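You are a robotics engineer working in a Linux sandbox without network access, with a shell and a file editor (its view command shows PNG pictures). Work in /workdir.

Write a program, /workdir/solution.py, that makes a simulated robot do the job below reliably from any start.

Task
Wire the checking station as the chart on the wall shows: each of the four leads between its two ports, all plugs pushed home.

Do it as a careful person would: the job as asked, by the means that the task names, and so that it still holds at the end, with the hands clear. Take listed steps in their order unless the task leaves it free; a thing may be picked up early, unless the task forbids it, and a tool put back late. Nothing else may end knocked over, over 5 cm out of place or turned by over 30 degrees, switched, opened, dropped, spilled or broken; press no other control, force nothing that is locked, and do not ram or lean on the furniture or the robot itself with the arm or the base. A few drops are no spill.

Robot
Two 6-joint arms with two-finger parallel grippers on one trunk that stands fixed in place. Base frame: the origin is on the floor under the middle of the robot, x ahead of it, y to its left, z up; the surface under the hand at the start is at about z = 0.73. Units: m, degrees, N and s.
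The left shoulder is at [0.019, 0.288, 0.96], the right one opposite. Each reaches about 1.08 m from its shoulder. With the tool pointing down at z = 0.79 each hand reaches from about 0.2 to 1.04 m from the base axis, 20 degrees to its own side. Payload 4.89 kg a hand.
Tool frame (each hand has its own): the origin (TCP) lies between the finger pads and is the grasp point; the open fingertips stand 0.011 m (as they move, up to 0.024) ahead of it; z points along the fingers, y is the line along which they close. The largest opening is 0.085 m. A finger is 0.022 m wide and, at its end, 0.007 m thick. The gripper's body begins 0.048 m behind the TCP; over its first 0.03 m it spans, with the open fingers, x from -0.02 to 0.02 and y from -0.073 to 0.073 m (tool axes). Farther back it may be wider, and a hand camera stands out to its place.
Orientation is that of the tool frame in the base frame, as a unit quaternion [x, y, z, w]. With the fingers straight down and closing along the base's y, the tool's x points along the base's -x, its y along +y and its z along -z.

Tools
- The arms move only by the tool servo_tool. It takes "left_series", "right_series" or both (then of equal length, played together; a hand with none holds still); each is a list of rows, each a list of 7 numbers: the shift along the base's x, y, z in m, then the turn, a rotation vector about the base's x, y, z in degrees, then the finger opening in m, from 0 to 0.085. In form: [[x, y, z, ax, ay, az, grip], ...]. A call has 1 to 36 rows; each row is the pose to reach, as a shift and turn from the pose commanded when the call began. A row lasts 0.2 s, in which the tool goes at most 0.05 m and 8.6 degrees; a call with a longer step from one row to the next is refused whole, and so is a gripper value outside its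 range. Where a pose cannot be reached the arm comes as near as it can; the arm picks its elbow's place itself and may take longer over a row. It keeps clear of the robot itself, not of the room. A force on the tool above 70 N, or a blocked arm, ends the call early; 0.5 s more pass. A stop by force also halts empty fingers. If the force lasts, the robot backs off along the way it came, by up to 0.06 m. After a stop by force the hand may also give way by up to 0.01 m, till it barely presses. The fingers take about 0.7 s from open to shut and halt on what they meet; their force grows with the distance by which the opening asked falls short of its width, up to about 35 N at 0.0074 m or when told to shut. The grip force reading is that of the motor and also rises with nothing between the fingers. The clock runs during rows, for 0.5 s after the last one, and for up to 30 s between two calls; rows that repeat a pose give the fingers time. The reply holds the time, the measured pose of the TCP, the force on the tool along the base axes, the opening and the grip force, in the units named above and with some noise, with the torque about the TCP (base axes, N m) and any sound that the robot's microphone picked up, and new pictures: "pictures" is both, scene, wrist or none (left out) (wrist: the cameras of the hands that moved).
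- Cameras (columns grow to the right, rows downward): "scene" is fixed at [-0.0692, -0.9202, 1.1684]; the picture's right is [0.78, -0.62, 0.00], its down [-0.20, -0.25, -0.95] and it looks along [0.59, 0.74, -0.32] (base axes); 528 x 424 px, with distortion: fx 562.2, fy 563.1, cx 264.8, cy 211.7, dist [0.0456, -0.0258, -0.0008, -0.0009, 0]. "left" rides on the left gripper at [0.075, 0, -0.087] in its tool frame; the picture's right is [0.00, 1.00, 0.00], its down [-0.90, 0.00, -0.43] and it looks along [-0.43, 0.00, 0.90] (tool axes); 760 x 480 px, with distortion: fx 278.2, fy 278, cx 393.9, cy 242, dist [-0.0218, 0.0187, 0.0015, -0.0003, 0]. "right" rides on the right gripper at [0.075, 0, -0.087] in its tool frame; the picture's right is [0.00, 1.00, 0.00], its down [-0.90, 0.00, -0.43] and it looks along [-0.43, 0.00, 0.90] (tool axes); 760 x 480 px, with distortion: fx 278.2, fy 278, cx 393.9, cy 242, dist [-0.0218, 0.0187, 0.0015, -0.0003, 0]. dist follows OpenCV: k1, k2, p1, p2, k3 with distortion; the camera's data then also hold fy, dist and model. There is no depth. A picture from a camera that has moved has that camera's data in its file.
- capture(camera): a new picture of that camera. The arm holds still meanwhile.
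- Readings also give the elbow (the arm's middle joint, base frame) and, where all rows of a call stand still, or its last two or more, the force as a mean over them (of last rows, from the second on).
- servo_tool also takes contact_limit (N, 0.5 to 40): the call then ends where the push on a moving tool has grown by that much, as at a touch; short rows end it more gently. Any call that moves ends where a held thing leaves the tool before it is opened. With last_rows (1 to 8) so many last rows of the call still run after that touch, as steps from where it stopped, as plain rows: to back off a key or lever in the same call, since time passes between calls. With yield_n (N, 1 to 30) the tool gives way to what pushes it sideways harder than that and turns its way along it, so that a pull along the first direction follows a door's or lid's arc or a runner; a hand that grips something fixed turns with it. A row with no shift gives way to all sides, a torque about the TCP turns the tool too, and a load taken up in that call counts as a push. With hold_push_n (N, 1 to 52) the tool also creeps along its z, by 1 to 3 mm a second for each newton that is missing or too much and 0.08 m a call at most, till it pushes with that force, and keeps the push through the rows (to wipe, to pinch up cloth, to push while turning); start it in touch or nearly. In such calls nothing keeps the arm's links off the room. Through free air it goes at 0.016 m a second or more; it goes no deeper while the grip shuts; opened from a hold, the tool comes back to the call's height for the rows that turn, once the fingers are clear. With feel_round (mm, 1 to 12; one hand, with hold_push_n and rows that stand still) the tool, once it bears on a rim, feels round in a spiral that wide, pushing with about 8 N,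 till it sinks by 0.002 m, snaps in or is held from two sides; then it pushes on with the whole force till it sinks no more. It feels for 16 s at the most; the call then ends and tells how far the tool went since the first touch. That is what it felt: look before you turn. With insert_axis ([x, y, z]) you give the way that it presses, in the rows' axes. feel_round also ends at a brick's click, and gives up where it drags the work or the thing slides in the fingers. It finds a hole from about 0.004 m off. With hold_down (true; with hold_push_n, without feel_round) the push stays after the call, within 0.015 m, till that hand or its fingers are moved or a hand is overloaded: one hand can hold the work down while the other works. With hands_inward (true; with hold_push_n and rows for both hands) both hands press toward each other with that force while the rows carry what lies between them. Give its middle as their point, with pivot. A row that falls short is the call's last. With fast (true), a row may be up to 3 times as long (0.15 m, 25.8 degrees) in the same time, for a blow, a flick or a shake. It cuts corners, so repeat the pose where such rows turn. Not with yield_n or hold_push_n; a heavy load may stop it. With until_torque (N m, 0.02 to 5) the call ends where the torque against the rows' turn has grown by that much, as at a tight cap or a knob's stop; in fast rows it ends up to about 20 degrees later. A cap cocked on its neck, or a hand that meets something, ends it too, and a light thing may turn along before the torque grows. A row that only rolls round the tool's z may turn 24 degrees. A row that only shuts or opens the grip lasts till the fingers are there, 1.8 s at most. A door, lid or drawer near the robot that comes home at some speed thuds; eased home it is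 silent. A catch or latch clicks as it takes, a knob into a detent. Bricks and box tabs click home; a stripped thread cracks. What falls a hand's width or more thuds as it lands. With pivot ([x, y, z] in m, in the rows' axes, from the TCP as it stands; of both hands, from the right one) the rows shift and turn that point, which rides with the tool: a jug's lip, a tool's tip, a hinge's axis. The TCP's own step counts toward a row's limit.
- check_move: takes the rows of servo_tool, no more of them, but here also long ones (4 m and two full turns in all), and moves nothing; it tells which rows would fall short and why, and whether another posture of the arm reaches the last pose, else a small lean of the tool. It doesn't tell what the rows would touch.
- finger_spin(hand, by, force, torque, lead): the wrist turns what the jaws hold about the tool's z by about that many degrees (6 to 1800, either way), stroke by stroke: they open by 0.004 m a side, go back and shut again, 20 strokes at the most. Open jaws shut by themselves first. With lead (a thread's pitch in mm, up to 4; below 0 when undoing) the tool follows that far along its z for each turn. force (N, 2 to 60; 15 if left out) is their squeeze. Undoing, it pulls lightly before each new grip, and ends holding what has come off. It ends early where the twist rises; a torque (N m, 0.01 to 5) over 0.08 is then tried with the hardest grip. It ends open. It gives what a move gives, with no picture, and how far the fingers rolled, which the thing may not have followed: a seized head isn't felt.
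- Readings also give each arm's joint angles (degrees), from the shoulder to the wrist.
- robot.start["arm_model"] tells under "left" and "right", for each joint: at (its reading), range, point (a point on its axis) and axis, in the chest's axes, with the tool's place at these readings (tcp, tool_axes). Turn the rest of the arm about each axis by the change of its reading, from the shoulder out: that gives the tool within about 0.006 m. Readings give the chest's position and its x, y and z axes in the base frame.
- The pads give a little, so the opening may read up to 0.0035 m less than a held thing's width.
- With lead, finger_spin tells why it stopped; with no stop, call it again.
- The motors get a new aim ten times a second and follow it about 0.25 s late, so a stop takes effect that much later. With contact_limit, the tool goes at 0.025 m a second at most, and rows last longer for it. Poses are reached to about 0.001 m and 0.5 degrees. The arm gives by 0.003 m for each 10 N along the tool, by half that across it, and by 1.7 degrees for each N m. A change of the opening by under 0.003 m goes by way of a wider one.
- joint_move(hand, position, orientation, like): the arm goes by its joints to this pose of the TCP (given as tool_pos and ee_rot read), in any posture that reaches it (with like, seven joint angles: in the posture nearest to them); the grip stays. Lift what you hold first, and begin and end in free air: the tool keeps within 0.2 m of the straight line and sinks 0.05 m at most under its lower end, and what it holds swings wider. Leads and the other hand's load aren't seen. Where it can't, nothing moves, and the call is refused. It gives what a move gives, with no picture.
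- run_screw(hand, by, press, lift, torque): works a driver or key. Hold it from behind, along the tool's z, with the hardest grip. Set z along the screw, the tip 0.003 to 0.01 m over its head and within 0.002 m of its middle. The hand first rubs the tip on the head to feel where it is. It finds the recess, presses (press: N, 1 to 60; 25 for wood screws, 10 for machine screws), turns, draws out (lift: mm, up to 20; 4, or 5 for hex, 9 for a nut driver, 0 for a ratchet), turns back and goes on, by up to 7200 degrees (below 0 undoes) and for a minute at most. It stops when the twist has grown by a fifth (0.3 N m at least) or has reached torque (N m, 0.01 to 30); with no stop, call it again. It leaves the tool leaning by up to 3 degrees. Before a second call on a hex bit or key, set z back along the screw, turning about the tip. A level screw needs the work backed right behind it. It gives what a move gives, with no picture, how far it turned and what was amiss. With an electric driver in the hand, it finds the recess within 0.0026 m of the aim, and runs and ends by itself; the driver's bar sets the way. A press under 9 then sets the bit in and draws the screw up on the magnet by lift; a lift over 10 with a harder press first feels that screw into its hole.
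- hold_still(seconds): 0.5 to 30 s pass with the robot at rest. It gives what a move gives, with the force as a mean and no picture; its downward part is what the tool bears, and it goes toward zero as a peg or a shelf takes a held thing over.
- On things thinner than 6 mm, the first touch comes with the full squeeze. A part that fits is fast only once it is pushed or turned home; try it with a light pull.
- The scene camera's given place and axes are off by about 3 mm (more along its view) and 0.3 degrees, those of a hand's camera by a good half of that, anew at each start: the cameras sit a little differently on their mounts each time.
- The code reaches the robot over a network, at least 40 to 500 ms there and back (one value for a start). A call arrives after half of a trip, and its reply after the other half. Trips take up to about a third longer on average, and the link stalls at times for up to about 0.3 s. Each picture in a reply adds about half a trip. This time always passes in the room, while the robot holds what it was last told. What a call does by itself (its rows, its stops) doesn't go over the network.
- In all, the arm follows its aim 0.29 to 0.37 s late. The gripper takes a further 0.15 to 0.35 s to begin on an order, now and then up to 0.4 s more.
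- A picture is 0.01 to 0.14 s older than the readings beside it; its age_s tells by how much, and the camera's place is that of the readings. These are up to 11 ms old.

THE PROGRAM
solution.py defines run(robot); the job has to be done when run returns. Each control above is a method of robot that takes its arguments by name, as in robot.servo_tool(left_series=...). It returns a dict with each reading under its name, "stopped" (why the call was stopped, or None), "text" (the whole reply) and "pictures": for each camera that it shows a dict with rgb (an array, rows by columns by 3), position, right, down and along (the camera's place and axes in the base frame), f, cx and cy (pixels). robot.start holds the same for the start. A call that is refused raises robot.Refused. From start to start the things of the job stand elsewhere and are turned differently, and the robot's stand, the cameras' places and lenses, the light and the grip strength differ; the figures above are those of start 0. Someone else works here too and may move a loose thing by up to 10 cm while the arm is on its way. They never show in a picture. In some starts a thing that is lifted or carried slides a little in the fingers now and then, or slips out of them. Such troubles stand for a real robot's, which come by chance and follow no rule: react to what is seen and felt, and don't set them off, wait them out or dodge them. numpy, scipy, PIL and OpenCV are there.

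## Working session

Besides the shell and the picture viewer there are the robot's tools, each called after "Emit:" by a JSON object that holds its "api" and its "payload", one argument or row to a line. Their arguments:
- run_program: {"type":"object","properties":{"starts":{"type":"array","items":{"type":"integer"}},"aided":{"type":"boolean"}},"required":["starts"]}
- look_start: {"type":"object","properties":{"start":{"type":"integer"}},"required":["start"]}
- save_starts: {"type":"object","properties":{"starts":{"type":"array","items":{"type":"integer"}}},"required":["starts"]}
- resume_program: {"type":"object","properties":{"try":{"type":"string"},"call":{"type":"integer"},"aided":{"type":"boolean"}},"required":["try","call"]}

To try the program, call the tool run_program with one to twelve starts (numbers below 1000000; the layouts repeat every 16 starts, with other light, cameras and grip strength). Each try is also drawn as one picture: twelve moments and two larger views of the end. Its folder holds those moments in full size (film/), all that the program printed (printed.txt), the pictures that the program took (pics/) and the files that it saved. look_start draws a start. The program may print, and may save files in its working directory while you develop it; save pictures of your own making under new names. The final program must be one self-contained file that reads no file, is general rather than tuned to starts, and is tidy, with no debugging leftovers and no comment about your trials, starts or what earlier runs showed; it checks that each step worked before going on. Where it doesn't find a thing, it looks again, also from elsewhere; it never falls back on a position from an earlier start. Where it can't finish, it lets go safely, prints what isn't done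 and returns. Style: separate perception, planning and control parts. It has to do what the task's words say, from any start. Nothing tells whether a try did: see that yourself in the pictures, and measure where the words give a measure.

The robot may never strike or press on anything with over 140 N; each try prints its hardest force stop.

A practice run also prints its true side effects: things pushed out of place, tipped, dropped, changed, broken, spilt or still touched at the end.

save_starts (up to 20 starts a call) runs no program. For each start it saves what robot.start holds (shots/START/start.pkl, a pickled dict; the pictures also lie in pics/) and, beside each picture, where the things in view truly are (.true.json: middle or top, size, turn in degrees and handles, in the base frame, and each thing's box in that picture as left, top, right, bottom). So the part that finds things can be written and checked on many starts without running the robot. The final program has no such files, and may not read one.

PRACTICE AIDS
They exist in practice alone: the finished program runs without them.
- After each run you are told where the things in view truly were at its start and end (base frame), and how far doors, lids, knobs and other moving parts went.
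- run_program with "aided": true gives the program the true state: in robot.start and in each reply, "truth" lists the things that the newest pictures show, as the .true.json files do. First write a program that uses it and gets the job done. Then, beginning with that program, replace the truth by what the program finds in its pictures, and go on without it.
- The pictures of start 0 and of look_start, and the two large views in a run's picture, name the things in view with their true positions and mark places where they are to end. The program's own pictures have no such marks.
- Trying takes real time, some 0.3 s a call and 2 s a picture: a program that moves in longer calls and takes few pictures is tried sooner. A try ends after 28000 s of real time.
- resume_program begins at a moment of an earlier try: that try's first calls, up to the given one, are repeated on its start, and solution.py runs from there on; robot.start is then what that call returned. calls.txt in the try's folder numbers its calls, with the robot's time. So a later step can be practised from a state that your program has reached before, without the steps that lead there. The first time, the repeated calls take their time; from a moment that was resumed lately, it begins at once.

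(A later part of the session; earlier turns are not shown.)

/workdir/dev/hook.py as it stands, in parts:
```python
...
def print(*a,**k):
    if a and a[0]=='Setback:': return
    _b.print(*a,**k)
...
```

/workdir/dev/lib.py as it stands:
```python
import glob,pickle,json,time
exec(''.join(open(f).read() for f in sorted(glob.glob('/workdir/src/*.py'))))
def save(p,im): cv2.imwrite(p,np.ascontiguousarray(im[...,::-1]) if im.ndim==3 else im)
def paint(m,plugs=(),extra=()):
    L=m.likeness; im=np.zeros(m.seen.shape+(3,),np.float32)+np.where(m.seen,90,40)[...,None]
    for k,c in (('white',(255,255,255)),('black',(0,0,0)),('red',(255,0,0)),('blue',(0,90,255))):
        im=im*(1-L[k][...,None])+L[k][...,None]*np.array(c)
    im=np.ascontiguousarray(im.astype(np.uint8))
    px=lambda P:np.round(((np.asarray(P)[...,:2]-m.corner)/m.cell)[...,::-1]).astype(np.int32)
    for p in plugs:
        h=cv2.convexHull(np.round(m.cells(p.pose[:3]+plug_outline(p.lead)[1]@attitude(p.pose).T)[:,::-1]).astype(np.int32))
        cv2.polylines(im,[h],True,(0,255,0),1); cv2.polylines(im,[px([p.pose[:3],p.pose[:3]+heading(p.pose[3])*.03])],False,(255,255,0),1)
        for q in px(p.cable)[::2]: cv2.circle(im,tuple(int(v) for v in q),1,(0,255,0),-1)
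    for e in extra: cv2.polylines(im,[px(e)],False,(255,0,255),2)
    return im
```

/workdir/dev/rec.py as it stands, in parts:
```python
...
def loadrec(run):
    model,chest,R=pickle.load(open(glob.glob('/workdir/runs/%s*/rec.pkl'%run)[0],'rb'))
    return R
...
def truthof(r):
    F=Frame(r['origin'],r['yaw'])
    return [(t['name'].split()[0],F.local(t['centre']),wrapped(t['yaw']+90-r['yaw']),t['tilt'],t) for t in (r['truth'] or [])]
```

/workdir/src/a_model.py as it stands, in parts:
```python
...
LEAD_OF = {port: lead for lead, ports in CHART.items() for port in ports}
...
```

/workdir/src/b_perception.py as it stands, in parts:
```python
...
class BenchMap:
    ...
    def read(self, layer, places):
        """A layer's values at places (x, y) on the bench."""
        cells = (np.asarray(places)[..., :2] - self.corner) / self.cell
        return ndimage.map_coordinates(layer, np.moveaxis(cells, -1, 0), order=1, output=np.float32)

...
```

```bash
cd /workdir && for s in 10 1 8; do echo == $s; grep -v '^   #\|truth' runs/011_start$s/log.txt | cut -c1-330; done; cat dev/pics.py dev/maps.py dev/gaps.py dev/rec.py; ls runs/011_start10
```

```text
== 10
measure_ports (1.9s) ([0.5041, -0.3782, 0.7296], -0.09, [0.0001, 0.1011, 0.1565, 0.2681, 0.3791, 0.4332, 0.4873, 0.5886], {'left': [-0.0005, 0.0007, -0.0001, -0.0303, -0.0885, -0.2027], 'right': [-0.0003, -0.0006, 0.0002, -0.0263, -0.1001, -0.0787]})
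survey (6.7s) blue(-0.191,0.672,108 q0.78 n84) red(-0.083,0.741,74 q0.79 n84) red(-0.170,0.400,258 q0.77 n84) black(-0.006,-0.090,278 q0.73 n84) blue(-0.077,0.339,288 q0.78 n84) black(-0.047,0.257,96 q0.66 n84) white(-0.216,-0.083,261 q0.68 n84) white(-0.176,0.267,85 q0.65 n84)
next_step (0.4s) PICK left red(-0.170,0.400,258 q0.77 n84) -> power unit LIGHT open 0.025
look_closely (0.1s) red(-0.169,0.400,257 q0.86 n84)
take (0.1s) 0.0274
insert (0.1s) done
survey (5.8s) blue(-0.196,0.669,114 q0.79 n84) red(-0.086,0.740,70 q0.80 n83) black(-0.006,-0.090,278 q0.72 n84) blue(-0.078,0.340,290 q0.77 n84) white(-0.217,-0.083,262 q0.69 n84) white(-0.176,0.267,85 q0.65 n84) black(-0.047,0.257,94 q0.64 n84)
next_step (0.4s) PICK left red(-0.086,0.740,70 q0.80 n83) -> light panel POWER open 0.025
look_closely (0.1s) red(-0.086,0.740,70 q0.84 n83)
take (0.2s) 0.0271
insert (0.1s) done
survey (4.9s) blue(-0.197,0.668,107 q0.78 n84) blue(-0.078,0.339,290 q0.78 n84) black(-0.006,-0.089,278 q0.72 n84) white(-0.216,-0.083,261 q0.70 n84) white(-0.176,0.268,84 q0.66 n84) black(-0.047,0.257,95 q0.64 n84)
next_step (0.4s) PICK left blue(-0.197,0.668,107 q0.78 n84) -> power unit VACUUM open 0.025
look_closely (0.1s) blue(-0.197,0.668,106 q0.86 n84)
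take (0.2s) 0.0287
insert (0.1s) done
survey (4.3s) blue(-0.056,0.299,308 q0.75 n84) black(-0.006,-0.090,279 q0.73 n84) white(-0.216,-0.083,262 q0.70 n84) white(-0.176,0.267,86 q0.65 n84) black(-0.047,0.257,95 q0.62 n84)
next_step (0.3s) PICK right blue(-0.056,0.299,308 q0.75 n84) -> thread vacuum POWER open 0.025
look_closely (0.1s) blue(-0.056,0.298,308 q0.89 n84)
take (0.2s) 0.0279
insert (0.1s) done
survey (3.8s) black(-0.006,-0.091,278 q0.73 n84) white(-0.216,-0.084,262 q0.69 n84) white(-0.177,0.265,88 q0.65 n84) black(-0.048,0.257,95 q0.62 n84)
next_step (0.3s) PICK right white(-0.177,0.265,88 q0.65 n84) -> power unit COUNTER open 0.029
look_closely (0.1s) white(-0.177,0.264,84 q0.68 n84)
take (0.2s) 0.0285
insert (0.1s) done
survey (3.8s) white(-0.194,0.112,258 q0.73 n84) black(-0.006,-0.090,278 q0.72 n84) black(-0.047,0.257,94 q0.63 n84)
next_step (0.4s) PICK right white(-0.194,0.112,258 q0.73 n84) -> piece counter POWER open 0.029
look_closely (0.1s) white(-0.196,0.106,258 q0.79 n84)
take (0.2s) 0.0292
press_home (0.0s) went 0.0003
insert (0.1s) done
survey (3.6s) black(-0.007,-0.091,278 q0.71 n84) black(-0.048,0.256,94 q0.63 n84)
next_step (0.3s) NONE
next_step (0.3s) NONE
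inspect (0.3s) doubt {'thread vacuum POWER': 2.0, 'power unit LIGHT': 2.0, 'light panel POWER': 2.0}
press_home (0.0s) went 0.0002
press_home (0.0s) went 0.0000
press_home (0.0s) went 0.0003
survey (2.5s) black(-0.006,-0.090,278 q0.71 n84) black(-0.047,0.257,95 q0.61 n84)
next_step (0.3s) NONE
next_step (0.3s) NONE
inspect (0.3s) doubt {}
survey (3.4s) black(-0.006,-0.090,278 q0.71 n84) black(-0.048,0.257,95 q0.61 n84)
next_step (0.3s) NONE
next_step (0.3s) NONE
inspect (0.3s) doubt {}
== 1
measure_ports (3.6s) ([0.5061, -0.4285, 0.7297], 0.24, [-0.0013, 0.1008, 0.1567, 0.2686, 0.3795, 0.4335, 0.4876, 0.5886], {'left': [0.0007, 0.0011, 0.0012, 0.0888, -0.1095, 0.2147], 'right': [-0.0002, -0.0002, -0.0027, 0.0346, -0.0122, 0.0083]})
survey (6.7s) red(-0.076,0.700,95 q0.79 n84) blue(-0.119,0.454,268 q0.75 n84) blue(-0.103,0.806,86 q0.78 n84) white(-0.124,0.253,80 q0.69 n84) red(-0.045,0.349,278 q0.78 n84) white(-0.171,-0.096,262 q0.68 n84) black(-0.057,-0.130,265 q0.69 n84) black(-0.019,0.218,82 q0.48 n84)
next_step (1.0s) TOW right black [-0.059, 0.07, 55.32] -> [-0.158, -0.029, 55.32] cost 0.48
tow (0.1s) done
survey (11.3s) red(-0.044,0.349,276 q0.76 n84) red(-0.076,0.700,95 q0.78 n84) white(-0.122,0.255,80 q0.81 n67) blue(-0.119,0.455,268 q0.75 n84) blue(-0.103,0.806,87 q0.79 n84) black(-0.088,0.115,64 q0.48 n84) black(-0.065,-0.201,305 q0.74 n84) white(-0.170,-0.096,260 q0.68 n9)
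next_step (1.8s) TOW right red [-0.062, 0.472, -50.5] -> [-0.191, 0.418, -47.494] cost 0.47
tow (0.1s) done
survey (9.1s) red(-0.110,0.620,55 q0.84 n84) red(-0.119,0.314,308 q0.77 n84) white(-0.122,0.255,80 q0.82 n84) blue(-0.119,0.454,268 q0.78 n84) blue(-0.103,0.806,87 q0.79 n84) black(-0.089,0.114,62 q0.45 n84) black(-0.065,-0.201,304 q0.73 n84) white(-0.170,-0.095,261 q0.69 n84)
next_step (0.2s) PICK right black(-0.089,0.114,62 q0.45 n84) -> piece counter BUTTON open 0.025
look_closely (0.1s) black(-0.089,0.114,65 q0.85 n84)
take (0.1s) 0.0278
insert (0.1s) done
survey (6.0s) red(-0.110,0.620,56 q0.84 n84) blue(-0.119,0.454,268 q0.75 n84) blue(-0.103,0.806,86 q0.78 n84) white(-0.124,0.253,82 q0.71 n84) red(-0.120,0.314,306 q0.76 n84) white(-0.172,-0.096,262 q0.67 n84) black(-0.078,-0.179,290 q0.69 n82)
next_step (0.2s) PICK right black(-0.078,-0.179,290 q0.69 n82) -> count button OUT open 0.025
look_closely (0.1s) black(-0.078,-0.179,290 q0.84 n82)
take (0.2s) 0.0283
insert (0.1s) done
survey (4.3s) red(-0.110,0.619,56 q0.84 n84) blue(-0.119,0.454,268 q0.75 n84) blue(-0.103,0.807,86 q0.79 n84) white(-0.124,0.253,82 q0.71 n84) red(-0.120,0.315,307 q0.76 n84) white(-0.171,-0.096,260 q0.65 n84)
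next_step (0.2s) PICK left red(-0.110,0.619,56 q0.84 n84) -> light panel POWER open 0.025
look_closely (0.1s) red(-0.110,0.620,56 q0.86 n84)
take (0.2s) 0.0282
insert (0.1s) done
survey (4.4s) blue(-0.119,0.454,268 q0.77 n84) blue(-0.103,0.806,86 q0.78 n84) white(-0.124,0.253,82 q0.71 n84) red(-0.123,0.315,282 q0.78 n81) white(-0.172,-0.096,262 q0.66 n84)
next_step (0.2s) PICK right red(-0.123,0.315,282 q0.78 n81) -> power unit LIGHT open 0.025
look_closely (0.1s) red(-0.122,0.315,282 q0.86 n81)
take (0.2s) 0.0279
insert (0.1s) done
survey (2.6s) blue(-0.119,0.455,270 q0.75 n84) blue(-0.103,0.806,86 q0.79 n84) white(-0.124,0.253,82 q0.71 n84) white(-0.172,-0.096,262 q0.67 n84)
next_step (0.1s) PICK right white(-0.172,-0.096,262 q0.67 n84) -> piece counter POWER open 0.029
look_closely (0.1s) white(-0.172,-0.098,263 q0.62 n84)
take (0.2s) 0.028
insert (0.1s) done
survey (3.4s) blue(-0.119,0.454,267 q0.76 n84) blue(-0.103,0.806,86 q0.79 n84) white(-0.121,0.273,39 q0.64 n83)
next_step (0.1s) PICK right white(-0.121,0.273,39 q0.64 n83) -> power unit COUNTER open 0.029
look_closely (0.1s) white(-0.120,0.273,39 q0.71 n83)
take (0.2s) 0.027
insert (0.1s) done
survey (2.6s) blue(-0.119,0.454,268 q0.77 n84) blue(-0.103,0.806,86 q0.78 n84)
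next_step (0.1s) PICK left blue(-0.103,0.806,86 q0.78 n84) -> power unit VACUUM open 0.025
look_closely (0.1s) blue(-0.102,0.806,88 q0.87 n84)
take (0.1s) 0.0274
insert (0.1s) done
survey (3.5s) blue(-0.107,0.310,322 q0.48 n82)
next_step (3.1s) TOW right blue [-0.179, 0.395, -44.834] -> [-0.244, 0.422, -42.889] cost 0.24
tow (0.1s) done
survey (2.0s) blue(-0.185,0.325,288 q0.73 n82)
next_step (0.0s) PICK right blue(-0.185,0.325,288 q0.73 n82) -> thread vacuum POWER open 0.025
look_closely (0.1s) blue(-0.184,0.325,290 q0.83 n82)
take (0.2s) 0.0273
insert (0.1s) done
inspect (0.4s) doubt {'piece counter BUTTON': 2.0, 'thread vacuum POWER': 2.0, 'power unit LIGHT': 2.0, 'light panel POWER': 2.0}
press_home (0.0s) went 0.0006
press_home (0.0s) went 0.0004
press_home (0.0s) went 0.0005
press_home (0.0s) went 0.0002
inspect (0.3s) doubt {}
== 8
measure_ports (2.0s) ([0.6059, -0.3291, 0.7297], 0.26, [-0.0012, 0.1005, 0.1563, 0.2682, 0.3794, 0.4336, 0.4879, 0.5894], {'left': [-0.0029, 0.0002, -0.0016, 0.3211, -0.5481, 0.1883], 'right': [0.001, -0.0001, -0.0006, -0.1354, -0.1536, -0.0438]})
survey (6.7s) black(-0.194,-0.041,245 q0.86 n84) blue(-0.131,0.478,259 q0.75 n84) red(0.007,0.746,76 q0.79 n84) white(-0.127,-0.044,264 q0.74 n84) red(-0.068,0.402,258 q0.76 n84) blue(-0.054,0.824,76 q0.78 n84) black(-0.052,0.284,68 q0.68 n84) white(-0.114,0.292,80 q0.67 n84)
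next_step (0.5s) TOW left red [-0.049, 0.524, -67.335] -> [-0.215, 0.455, -67.335] cost 0.59
tow (0.1s) done
survey (6.2s) red(-0.089,0.635,44 q0.83 n84) black(-0.194,-0.042,244 q0.86 n84) blue(-0.131,0.479,258 q0.73 n84) white(-0.127,-0.045,262 q0.74 n84) blue(-0.054,0.825,76 q0.77 n84) black(-0.052,0.284,68 q0.71 n84) red(-0.188,0.331,285 q0.73 n84) white(-0.114,0.292,80 q0.66 n84)
next_step (0.3s) PICK right black(-0.052,0.284,68 q0.71 n84) -> piece counter BUTTON open 0.025
look_closely (0.1s) black(-0.051,0.284,71 q0.87 n84)
take (0.2s) 0.0278
insert (0.1s) done
survey (5.4s) red(-0.089,0.635,45 q0.84 n84) blue(-0.131,0.479,258 q0.74 n84) black(-0.199,-0.066,280 q0.78 n83) white(-0.127,-0.048,268 q0.73 n84) blue(-0.054,0.824,76 q0.77 n84) red(-0.188,0.331,285 q0.73 n84) white(-0.114,0.291,80 q0.66 n84)
next_step (0.2s) PICK left red(-0.089,0.635,45 q0.84 n84) -> light panel POWER open 0.025
look_closely (0.1s) red(-0.089,0.634,45 q0.86 n84)
take (0.2s) 0.0278
insert (0.1s) done
survey (5.8s) blue(-0.131,0.479,258 q0.73 n84) black(-0.199,-0.066,281 q0.79 n83) white(-0.126,-0.048,268 q0.74 n84) blue(-0.054,0.824,76 q0.77 n84) red(-0.190,0.332,262 q0.77 n81) white(-0.114,0.292,82 q0.66 n84)
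next_step (0.2s) PICK left red(-0.190,0.332,262 q0.77 n81) -> power unit LIGHT open 0.025
look_closely (0.1s) red(-0.191,0.332,264 q0.86 n81)
take (0.2s) 0.0276
insert (0.1s) done
survey (4.4s) black(-0.198,-0.066,280 q0.78 n83) white(-0.126,-0.047,268 q0.74 n84) blue(-0.132,0.479,258 q0.65 n84) blue(-0.054,0.824,78 q0.77 n84) white(-0.114,0.292,80 q0.66 n84)
next_step (0.2s) PICK right black(-0.198,-0.066,280 q0.78 n83) -> count button OUT open 0.025
look_closely (0.1s) black(-0.200,-0.067,279 q0.84 n83)
take (0.2s) 0.0285
insert (0.1s) done
survey (3.2s) white(-0.127,-0.048,266 q0.73 n84) blue(-0.132,0.479,258 q0.66 n84) blue(-0.054,0.824,76 q0.77 n84) white(-0.114,0.292,81 q0.66 n84)
next_step (0.1s) PICK right white(-0.127,-0.048,266 q0.73 n84) -> piece counter POWER open 0.029
look_closely (0.1s) white(-0.127,-0.049,266 q0.70 n84)
take (0.2s) 0.0278
insert (0.1s) done
survey (3.0s) blue(-0.132,0.478,259 q0.66 n84) blue(-0.054,0.824,76 q0.77 n84) white(-0.111,0.296,48 q0.63 n83)
next_step (0.1s) PICK left white(-0.111,0.296,48 q0.63 n83) -> power unit COUNTER open 0.029
look_closely (0.1s) white(-0.112,0.296,48 q0.70 n83)
take (0.2s) 0.0272
insert (0.1s) done
survey (2.2s) blue(-0.054,0.824,76 q0.79 n84) blue(-0.132,0.479,258 q0.65 n84)
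next_step (0.1s) PICK left blue(-0.054,0.824,76 q0.79 n84) -> power unit VACUUM open 0.025
look_closely (0.1s) blue(-0.054,0.821,78 q0.85 n84)
take (0.2s) 0.0292
insert (0.1s) done
survey (1.8s) blue(-0.139,0.312,304 q0.74 n83)
next_step (0.0s) PICK right blue(-0.139,0.312,304 q0.74 n83) -> thread vacuum POWER open 0.025
look_closely (0.1s) blue(-0.138,0.310,304 q0.88 n83)
take (0.2s) 0.0285
insert (0.1s) done
inspect (0.4s) doubt {'piece counter BUTTON': 2.0, 'thread vacuum POWER': 2.0, 'power unit LIGHT': 2.0, 'light panel POWER': 2.0}
press_home (0.0s) went 0.0002
press_home (0.0s) went 0.0002
press_home (0.0s) went 0.0001
press_home (0.0s) went 0.0002
inspect (0.4s) doubt {}
# dev/pics.py run cols scale x0,y0,x1,y1 idx...
import sys
exec(open('/workdir/dev/rec.py').read())
R=loadrec(sys.argv[1]); cols=int(sys.argv[2]); sc=float(sys.argv[3]); x0,y0,x1,y1=map(int,sys.argv[4].split(','))
ims=[]
idx=[]
for a in sys.argv[5:]:
    idx+= [int(a)] if a.lstrip('-').isdigit() else [i for i,r in enumerate(R) if r['who']==a]
for i in idx:
    im=cv2.resize(viewof(R[i]).rgb[y0:y1,x0:x1],None,fx=sc,fy=sc,interpolation=cv2.INTER_CUBIC).copy()
    cv2.putText(im,str(i),(3,14),0,.5,(255,255,0),1); ims.append(im)
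while len(ims)%cols: ims.append(ims[0]*0)
save('/tmp/a.png',np.vstack([np.hstack(ims[k:k+cols]) for k in range(0,len(ims),cols)]))
# dev/maps.py run cols idx... : rectified survey views with truth
import sys
exec(open('/workdir/dev/rec.py').read())
R=loadrec(sys.argv[1]); cols=int(sys.argv[2]); ims=[]
S=[i for i,r in enumerate(R) if r['who']=='bench_from']
groups=[]
for i in S:
    if groups and groups[-1][-1]==i-1 and R[i]['step'] is R[i-1]['step']: groups[-1].append(i)
    else: groups.append([i])
sel=[int(a) for a in sys.argv[3:]] or range(len(groups))
c=.0019 if cols>2 else .0017 if cols==2 else .001
for g in sel:
    G=groups[g]; x,y=np.meshgrid(np.arange(.06,-.37,-c),np.arange(.86,-.22,-c),indexing='ij'); im=np.zeros(x.shape+(3,),np.uint8)
    for i in G[:2]:
        v=viewof(R[i]); raw=v.sample(v.project(np.stack([x,y,x*0+.003],-1))).clip(0,255).astype(np.uint8)
        m=(y>.345)==(R[i]['hand']=='left'); im[m]=raw[m]
    px=lambda p:(int((.86-p[1])/c),int((.06-p[0])/c))
    st=R[G[-1]+1]['step'] if G[-1]+1<len(R) else None
    if st and st[0]=='tow': cv2.arrowedLine(im,px(st[2]),px(st[3]),(255,0,255),1,tipLength=.1)
    if st and st[0]=='pick': cv2.circle(im,px(st[2]),12,(0,255,0),1)
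    cv2.putText(im,'%d (%d)'%(g,G[0]),(3,im.shape[0]-5),0,.5,(255,255,0),1); ims.append(im)
while len(ims)%cols: ims.append(ims[0]*0)
save('/tmp/a.png',np.vstack([np.hstack(ims[k:k+cols]) for k in range(0,len(ims),cols)])); print(len(groups))
exec(open('/workdir/dev/rec.py').read())
import sys
for run in sys.argv[1:]:
  R=loadrec(run); s=''
  for r in R:
    if r['who']=='inspect':
        v=viewof(r)
        for p,pl in r['ports'].items():
            if abs(pl[1]-v.position[1])<.07:
                g=[plug_gap(v,LEAD_OF[p],pl+[d,dy,0]) for d,dy in ((0,0),(.004,0),(0,.027))]
                s+=' %s:%s'%(LEAD_OF[p][:3],'/'.join('-' if x is None else '%.1f'%(x*1e3) for x in g))
  print(run,s)
exec(open('/workdir/dev/lib.py').read())
def loadrec(run):
    model,chest,R=pickle.load(open(glob.glob('/workdir/runs/%s*/rec.pkl'%run)[0],'rb'))
    return R
def viewof(r):
    p=dict(r['pic']); p['rgb']=cv2.imdecode(p['rgb'],cv2.IMREAD_COLOR)
    return View(p,Frame(r['origin'],r['yaw']),r['mount'])
def truthof(r):
    F=Frame(r['origin'],r['yaw'])
    return [(t['name'].split()[0],F.local(t['centre']),wrapped(t['yaw']+90-r['yaw']),t['tilt'],t) for t in (r['truth'] or [])]
calls.txt
film
film.png
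log.txt
pics
printed.txt
rec.pkl
solution.py
```

```bash
cd /workdir && python3 dev/gaps.py 011_start1/ 011_start5 011_start8 2>&1 | tail; python3 dev/maps.py 011_start10 1 6 && cp /tmp/a.png /tmp/b.png; python3 dev/pics.py 011_start8 2 1.2 130,0,660,330 inspect
```

```text
Traceback (most recent call last):
  File "/workdir/dev/gaps.py", line 4, in <module>
    R=loadrec(run); s=''
  File "<string>", line 3, in loadrec
IndexError: list index out of range
9
```

View /tmp/b.png

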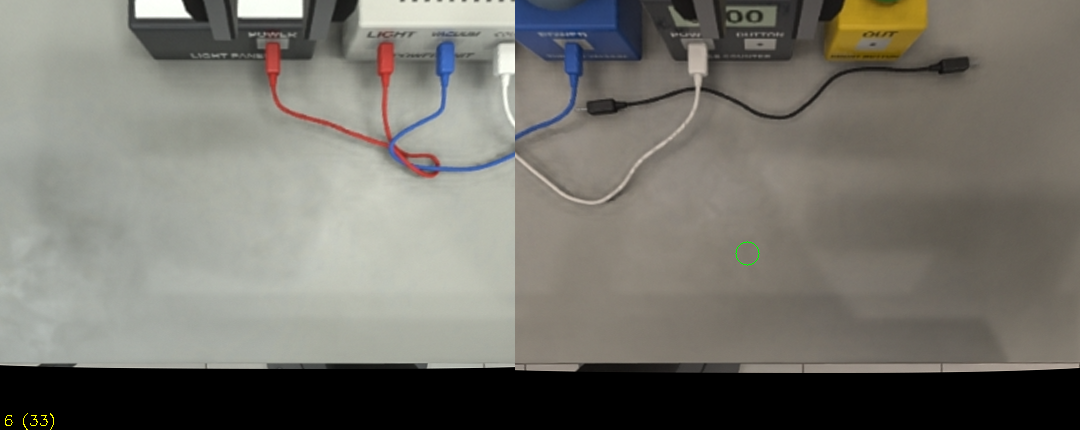

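View /tmp/a.png

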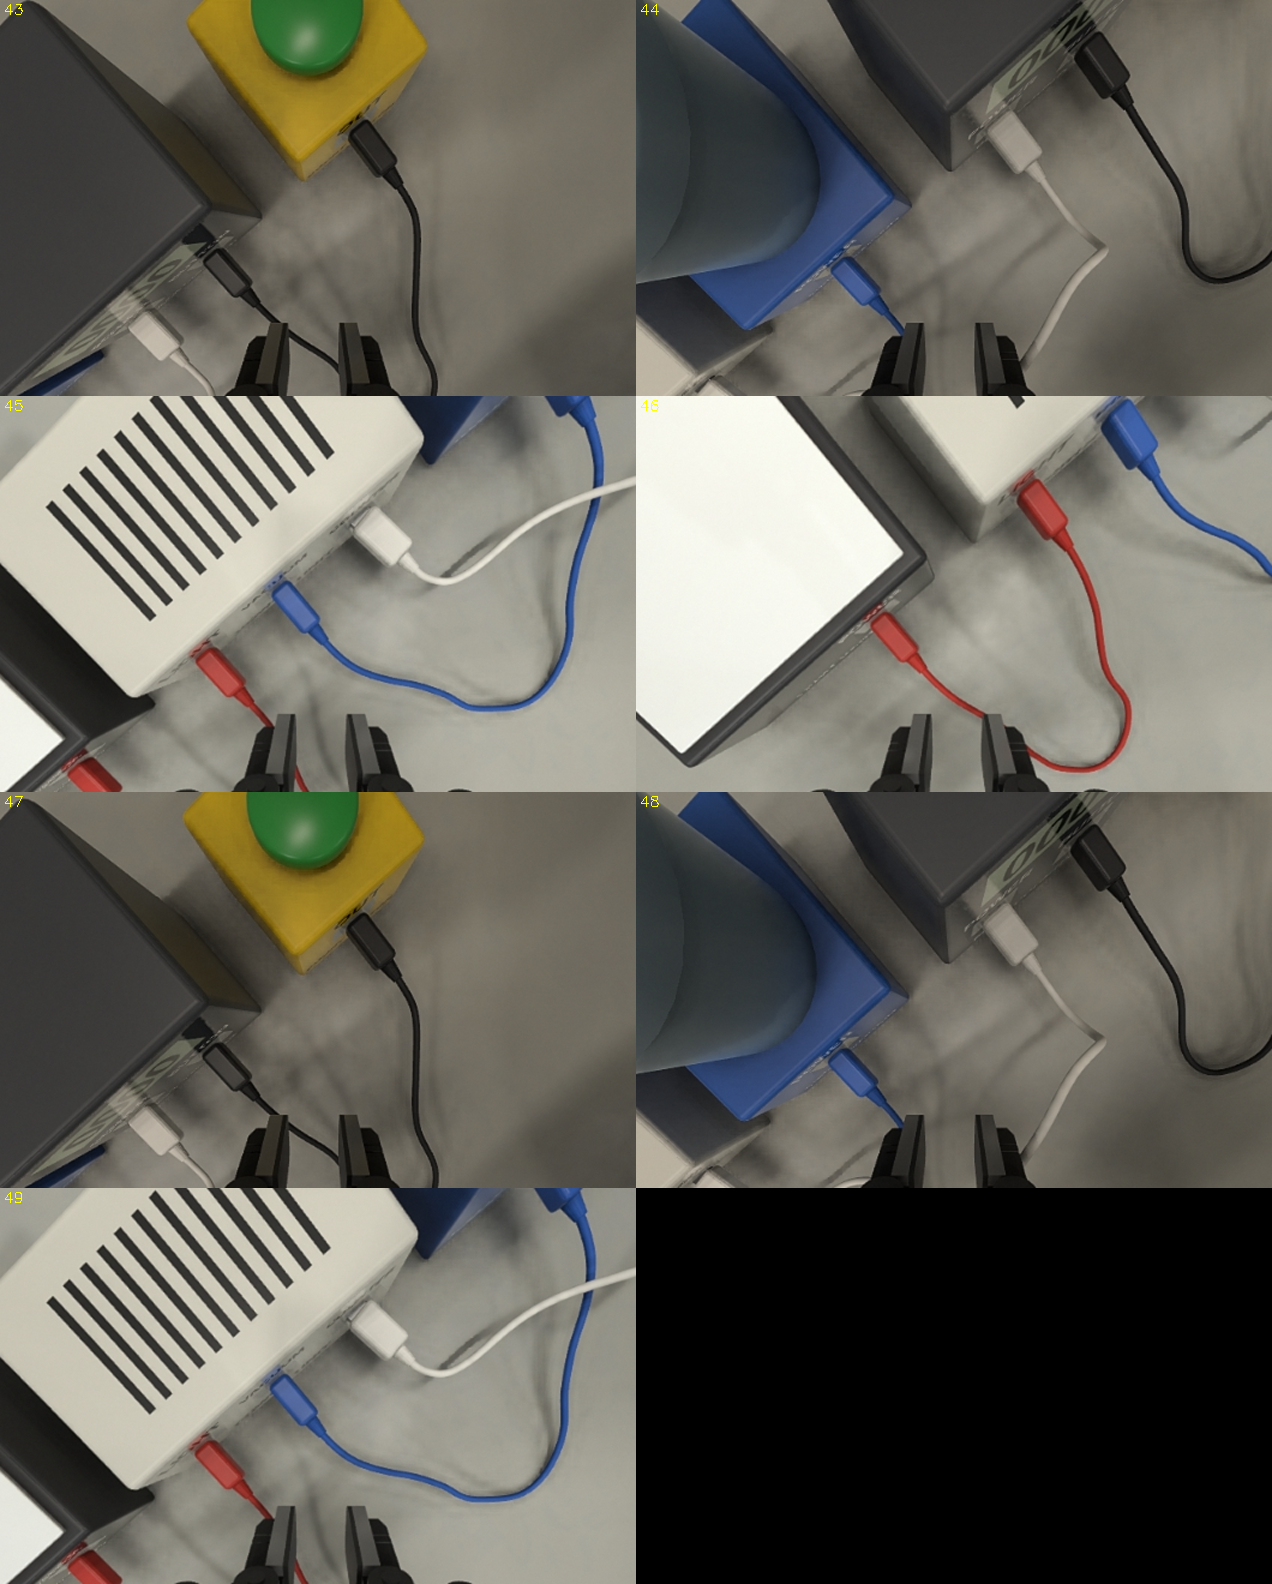

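```bash
cd /workdir && sed -i "s#runs/%s\*/rec.pkl'%run)\[0\]#runs/%s/rec.pkl'%run)[0]#" dev/rec.py && cat > dev/seat.py <<'EOF'
# dev/seat.py runs... : true pose of each seated plug whenever it changes
import sys
exec(open('/workdir/dev/rec.py').read())
for run in sys.argv[1:]:
    R=loadrec(run); last={}; print('==',run)
    for i,r in enumerate(R):
        for p in r['seated']:
            pl=r['ports'][p]; T=[t for t in truthof(r) if t[0]==LEAD_OF[p]]
            if not T: continue
            t=min(T,key=lambda t:np.linalg.norm(t[1]-pl)); d=t[1]-pl
            if np.linalg.norm(d)>.04: continue
            v=np.array([d[0]*1e3,d[1]*1e3,d[2]*1e3,(t[2]+90)%180-90,t[3]])
            if p not in last or (np.abs(v-last[p])>[1.2,1.2,1.2,2.5,2.5]).any():
                if p in last or abs(v[3])>2.5 or v[4]>3: print('  look',i,'#%d'%r['n'],p,np.round(v,1))
                last[p]=v
EOF
python3 dev/seat.py $(cd runs; ls -d 011_*)
```

```text
== 011_start1
  look 25 #88 piece counter BUTTON [-12.6  -0.3  -0.7  -0.2  92. ]
  look 29 #105 count button OUT [-13.1  -0.2   0.3  -0.2  90. ]
  look 33 #124 light panel POWER [-12.6  -0.1   0.3  -0.2  89. ]
  look 37 #143 power unit LIGHT [-13.   -0.    0.3  -0.2  91. ]
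  look 41 #163 piece counter POWER [-14.4  -0.2   0.3  -0.2  89. ]
  look 45 #183 power unit COUNTER [-14.5   0.1   0.3  -0.2  89. ]
  look 49 #204 power unit VACUUM [-13.2  -0.    0.3  -0.2  90. ]
  look 55 #236 thread vacuum POWER [-14.9  -0.   -0.7  -1.2  93. ]
== 011_start10
  look 13 #42 power unit LIGHT [-14.9  -0.2   1.4   0.1  88. ]
  look 17 #62 light panel POWER [-14.1  -0.4   0.4   0.1  90. ]
  look 21 #82 power unit VACUUM [-13.8  -0.    0.4   0.1  90. ]
  look 25 #100 thread vacuum POWER [-13.6   0.    0.4   0.1  90. ]
  look 29 #120 power unit COUNTER [-14.8   0.   -0.6   0.1  92. ]
  look 33 #144 piece counter POWER [-13.4  -0.4   0.4   0.1  90. ]
== 011_start11
  look 24 #104 power unit VACUUM [-13.4  -0.1   0.4  -0.2  90. ]
  look 28 #122 thread vacuum POWER [-13.9  -0.7   0.4  -0.2  90. ]
  look 32 #142 power unit LIGHT [-13.2   0.1   0.4  -0.2  91. ]
  look 36 #162 light panel POWER [-12.9   0.7   0.4  -0.2  90. ]
  look 43 #192 power unit COUNTER [-13.6  -0.3   0.4  -0.2  90. ]
  look 46 #208 power unit VACUUM [-14.4  -1.1   0.4   4.8  90. ]
  look 46 #208 thread vacuum POWER [-15.9  -1.7  -0.6   3.8  93. ]
  look 50 #228 piece counter POWER [-14.2  -0.5   0.4  -0.2  91. ]
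  look 54 #246 count button OUT [-12.7  -0.3   0.4  -0.2  90. ]
  look 57 #261 power unit VACUUM [-14.4  -3.1   0.4   8.8  90. ]
  look 57 #261 thread vacuum POWER [-15.9  -3.7   0.4   7.8  90. ]
  look 58 #267 piece counter BUTTON [-12.4   0.6   0.4  12.8  90. ]
  look 62 #318 thread vacuum POWER [-13.9  -1.7   0.4   2.8  90. ]
  look 62 #318 piece counter BUTTON [-12.4   0.6   0.4  -6.2  90. ]
  look 65 #349 power unit VACUUM [-14.4  -1.1   0.4   4.8  90. ]
  look 65 #349 piece counter BUTTON [-12.4   0.6   0.4 -11.2  90. ]
== 011_start12
  look 26 #97 piece counter BUTTON [-12.4   0.2   0.4  -0.1  89. ]
  look 30 #117 light panel POWER [-13.5   0.5   0.4  -0.1  90. ]
  look 37 #147 power unit VACUUM [-13.8   0.6   0.4  -0.1  90. ]
  look 41 #165 piece counter POWER [-14.3   0.    0.4  -0.1  90. ]
  look 45 #184 power unit COUNTER [-14.9   0.5   0.4  -0.1  90. ]
  look 49 #204 count button OUT [-12.6   0.4   0.4  -0.1  90. ]
  look 55 #237 power unit LIGHT [-13.7   0.7   0.4 -42.1  89. ]
  look 58 #252 power unit LIGHT [-13.7   0.7   0.4 -39.1  89. ]
  look 59 #258 thread vacuum POWER [-14.1  -0.2   0.4  -0.1  90. ]
  look 63 #304 power unit LIGHT [-13.7   0.7   0.4  17.9  90. ]
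  look 66 #319 power unit LIGHT [-13.7   0.7   0.4  10.9  90. ]
  look 67 #326 power unit LIGHT [-13.7   0.7   0.4   7.9  90. ]
  look 71 #376 power unit LIGHT [-13.7   0.7   0.4   3.9  90. ]
== 011_start13
  look 15 #55 light panel POWER [-14.2  -1.5   0.9  -0.1  87. ]
  look 19 #75 power unit LIGHT [-13.3  -0.4  -0.1  -0.1  90. ]
  look 23 #94 piece counter BUTTON [-11.7   0.8  -0.1  -0.1  90. ]
  look 27 #114 count button OUT [-11.8   0.4  -0.1  -0.1  90. ]
  look 31 #134 piece counter POWER [-14.7   1.2  -0.1  -0.1  89. ]
  look 35 #152 power unit COUNTER [-14.4   0.7  -1.1  -0.1  92. ]
  look 39 #169 power unit VACUUM [-13.4   0.2  -0.1  -0.1  90. ]
  look 43 #187 thread vacuum POWER [-13.5   1.6  -0.1  -0.1  89. ]
== 011_start14
  look 17 #69 piece counter BUTTON [-11.1   0.5   1.    0.   90. ]
  look 21 #89 count button OUT [-11.    0.2   1.    0.   90. ]
  look 25 #110 power unit VACUUM [-13.3  -0.4   1.    0.   90. ]
  look 29 #130 power unit LIGHT [-13.4  -0.6   1.    0.   89. ]
  look 33 #148 light panel POWER [-13.5  -1.2   1.    0.   90. ]
  look 39 #181 thread vacuum POWER [-13.2   0.4   1.    0.   90. ]
  look 43 #201 piece counter POWER [-14.2   0.7   1.    0.   91. ]
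  look 47 #220 power unit COUNTER [-14.3  -0.1   1.    0.   90. ]
== 011_start15
  look 13 #42 piece counter POWER [-15.3   0.1   0.6  -0.2  89. ]
  look 17 #62 power unit COUNTER [-14.7   0.6   0.6  -0.2  90. ]
  look 21 #82 piece counter BUTTON [-12.5  -0.5   0.6  -0.2  90. ]
  look 25 #101 count button OUT [-12.8  -1.3  -0.4  -0.2  92. ]
  look 29 #121 power unit LIGHT [-14.4   0.8  -0.4   0.8  93. ]
  look 33 #141 light panel POWER [-13.1   1.    0.6  -0.2  90. ]
  look 37 #160 power unit VACUUM [-13.5   0.7   0.6  -0.2  90. ]
  look 47 #204 power unit VACUUM [-15.5  -0.3   0.6   3.8  90. ]
  look 57 #263 thread vacuum POWER [-14.    0.7   0.6 -67.2  89. ]
  look 61 #321 power unit VACUUM [-13.5   0.7   0.6   0.8  90. ]
  look 61 #321 thread vacuum POWER [-14.    0.7   0.6   6.8  90. ]
== 011_start16
  look 15 #56 power unit VACUUM [-14.1  -0.2   0.2   0.1  89. ]
  look 19 #76 thread vacuum POWER [-13.8  -0.6   0.2   0.1  90. ]
  look 23 #93 power unit LIGHT [-14.2   0.    0.2   0.1  90. ]
  look 27 #111 light panel POWER [-14.4   0.4   0.2   0.1  90. ]
  look 31 #131 piece counter POWER [-13.6   0.3   0.2  -0.9  90. ]
  look 35 #151 piece counter BUTTON [-11.5  -0.8   0.2   0.1  90. ]
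  look 39 #171 power unit COUNTER [-14.   -0.3   0.2   0.1  90. ]
  look 47 #216 count button OUT [-11.3  -0.9   0.2   0.1  90. ]
== 011_start5
  look 21 #94 power unit LIGHT [-12.9   0.6   0.6  -0.2  90. ]
  look 25 #114 light panel POWER [-12.6   1.    0.6  -0.2  90. ]
  look 29 #134 piece counter POWER [-15.1   0.3   0.6  -0.2  90. ]
  look 33 #153 power unit VACUUM [-13.1   0.4   0.6  -0.2  90. ]
  look 37 #173 thread vacuum POWER [-13.7  -0.2   0.6  -0.2  90. ]
  look 41 #193 power unit COUNTER [-13.3   0.3   0.6  -0.2  90. ]
  look 45 #210 piece counter BUTTON [-12.3   0.2   0.6  -0.2  90. ]
  look 49 #228 count button OUT [-12.6   0.5   0.6  -0.2  89. ]
== 011_start7
  look 19 #80 piece counter BUTTON [-11.8  -0.8   0.1   0.   91. ]
  look 24 #103 count button OUT [-11.8  -1.    0.1  -1.   89. ]
  look 28 #123 power unit LIGHT [-13.8   0.7   0.1   0.   89. ]
  look 32 #141 piece counter POWER [-14.8  -0.6   0.1   0.   90. ]
  look 36 #161 power unit COUNTER [-13.8   0.2   0.1   0.   90. ]
  look 40 #182 power unit VACUUM [-13.8   0.5   0.1   0.   90. ]
  look 44 #202 light panel POWER [-13.9   1.    0.1   0.   90. ]
  look 48 #221 thread vacuum POWER [-13.8  -0.3   0.1   0.   90. ]
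== 011_start8
  look 15 #57 piece counter BUTTON [-12.4   0.7   0.3  -0.3  89. ]
  look 19 #77 light panel POWER [-12.2  -0.2   1.3  -0.3  88. ]
  look 23 #97 power unit LIGHT [-12.7   0.3   0.3  -0.3  90. ]
  look 27 #114 count button OUT [-12.9   0.4   0.3   0.7  90. ]
  look 31 #134 piece counter POWER [-15.2   0.9   0.3  -0.3  90. ]
  look 35 #152 power unit COUNTER [-13.1   0.8   0.3  -0.3  90. ]
  look 39 #173 power unit VACUUM [-12.9   0.5   0.3  -0.3  90. ]
  look 43 #192 power unit COUNTER [-15.2  -1.2   0.3   6.7  90. ]
  look 43 #192 thread vacuum POWER [-13.6   1.    0.3  -0.3  90. ]
== 011_start9
  look 14 #52 count button OUT [-10.9  -3.   -0.   -0.8  90. ]
  look 18 #72 piece counter BUTTON [-11.2  -1.6  -0.    0.2  90. ]
  look 22 #89 power unit LIGHT [-14.6   0.3  -0.    0.2  90. ]
  look 26 #109 light panel POWER [-14.9   0.4  -0.    0.2  90. ]
  look 30 #126 piece counter POWER [-14.4  -1.   -0.    0.2  90. ]
  look 34 #143 power unit COUNTER [-14.2   0.3  -0.    0.2  90. ]
  look 38 #163 power unit VACUUM [-14.4   0.4  -0.    0.2  90. ]
  look 42 #185 thread vacuum POWER [-13.8   0.   -0.    0.2  90. ]
```

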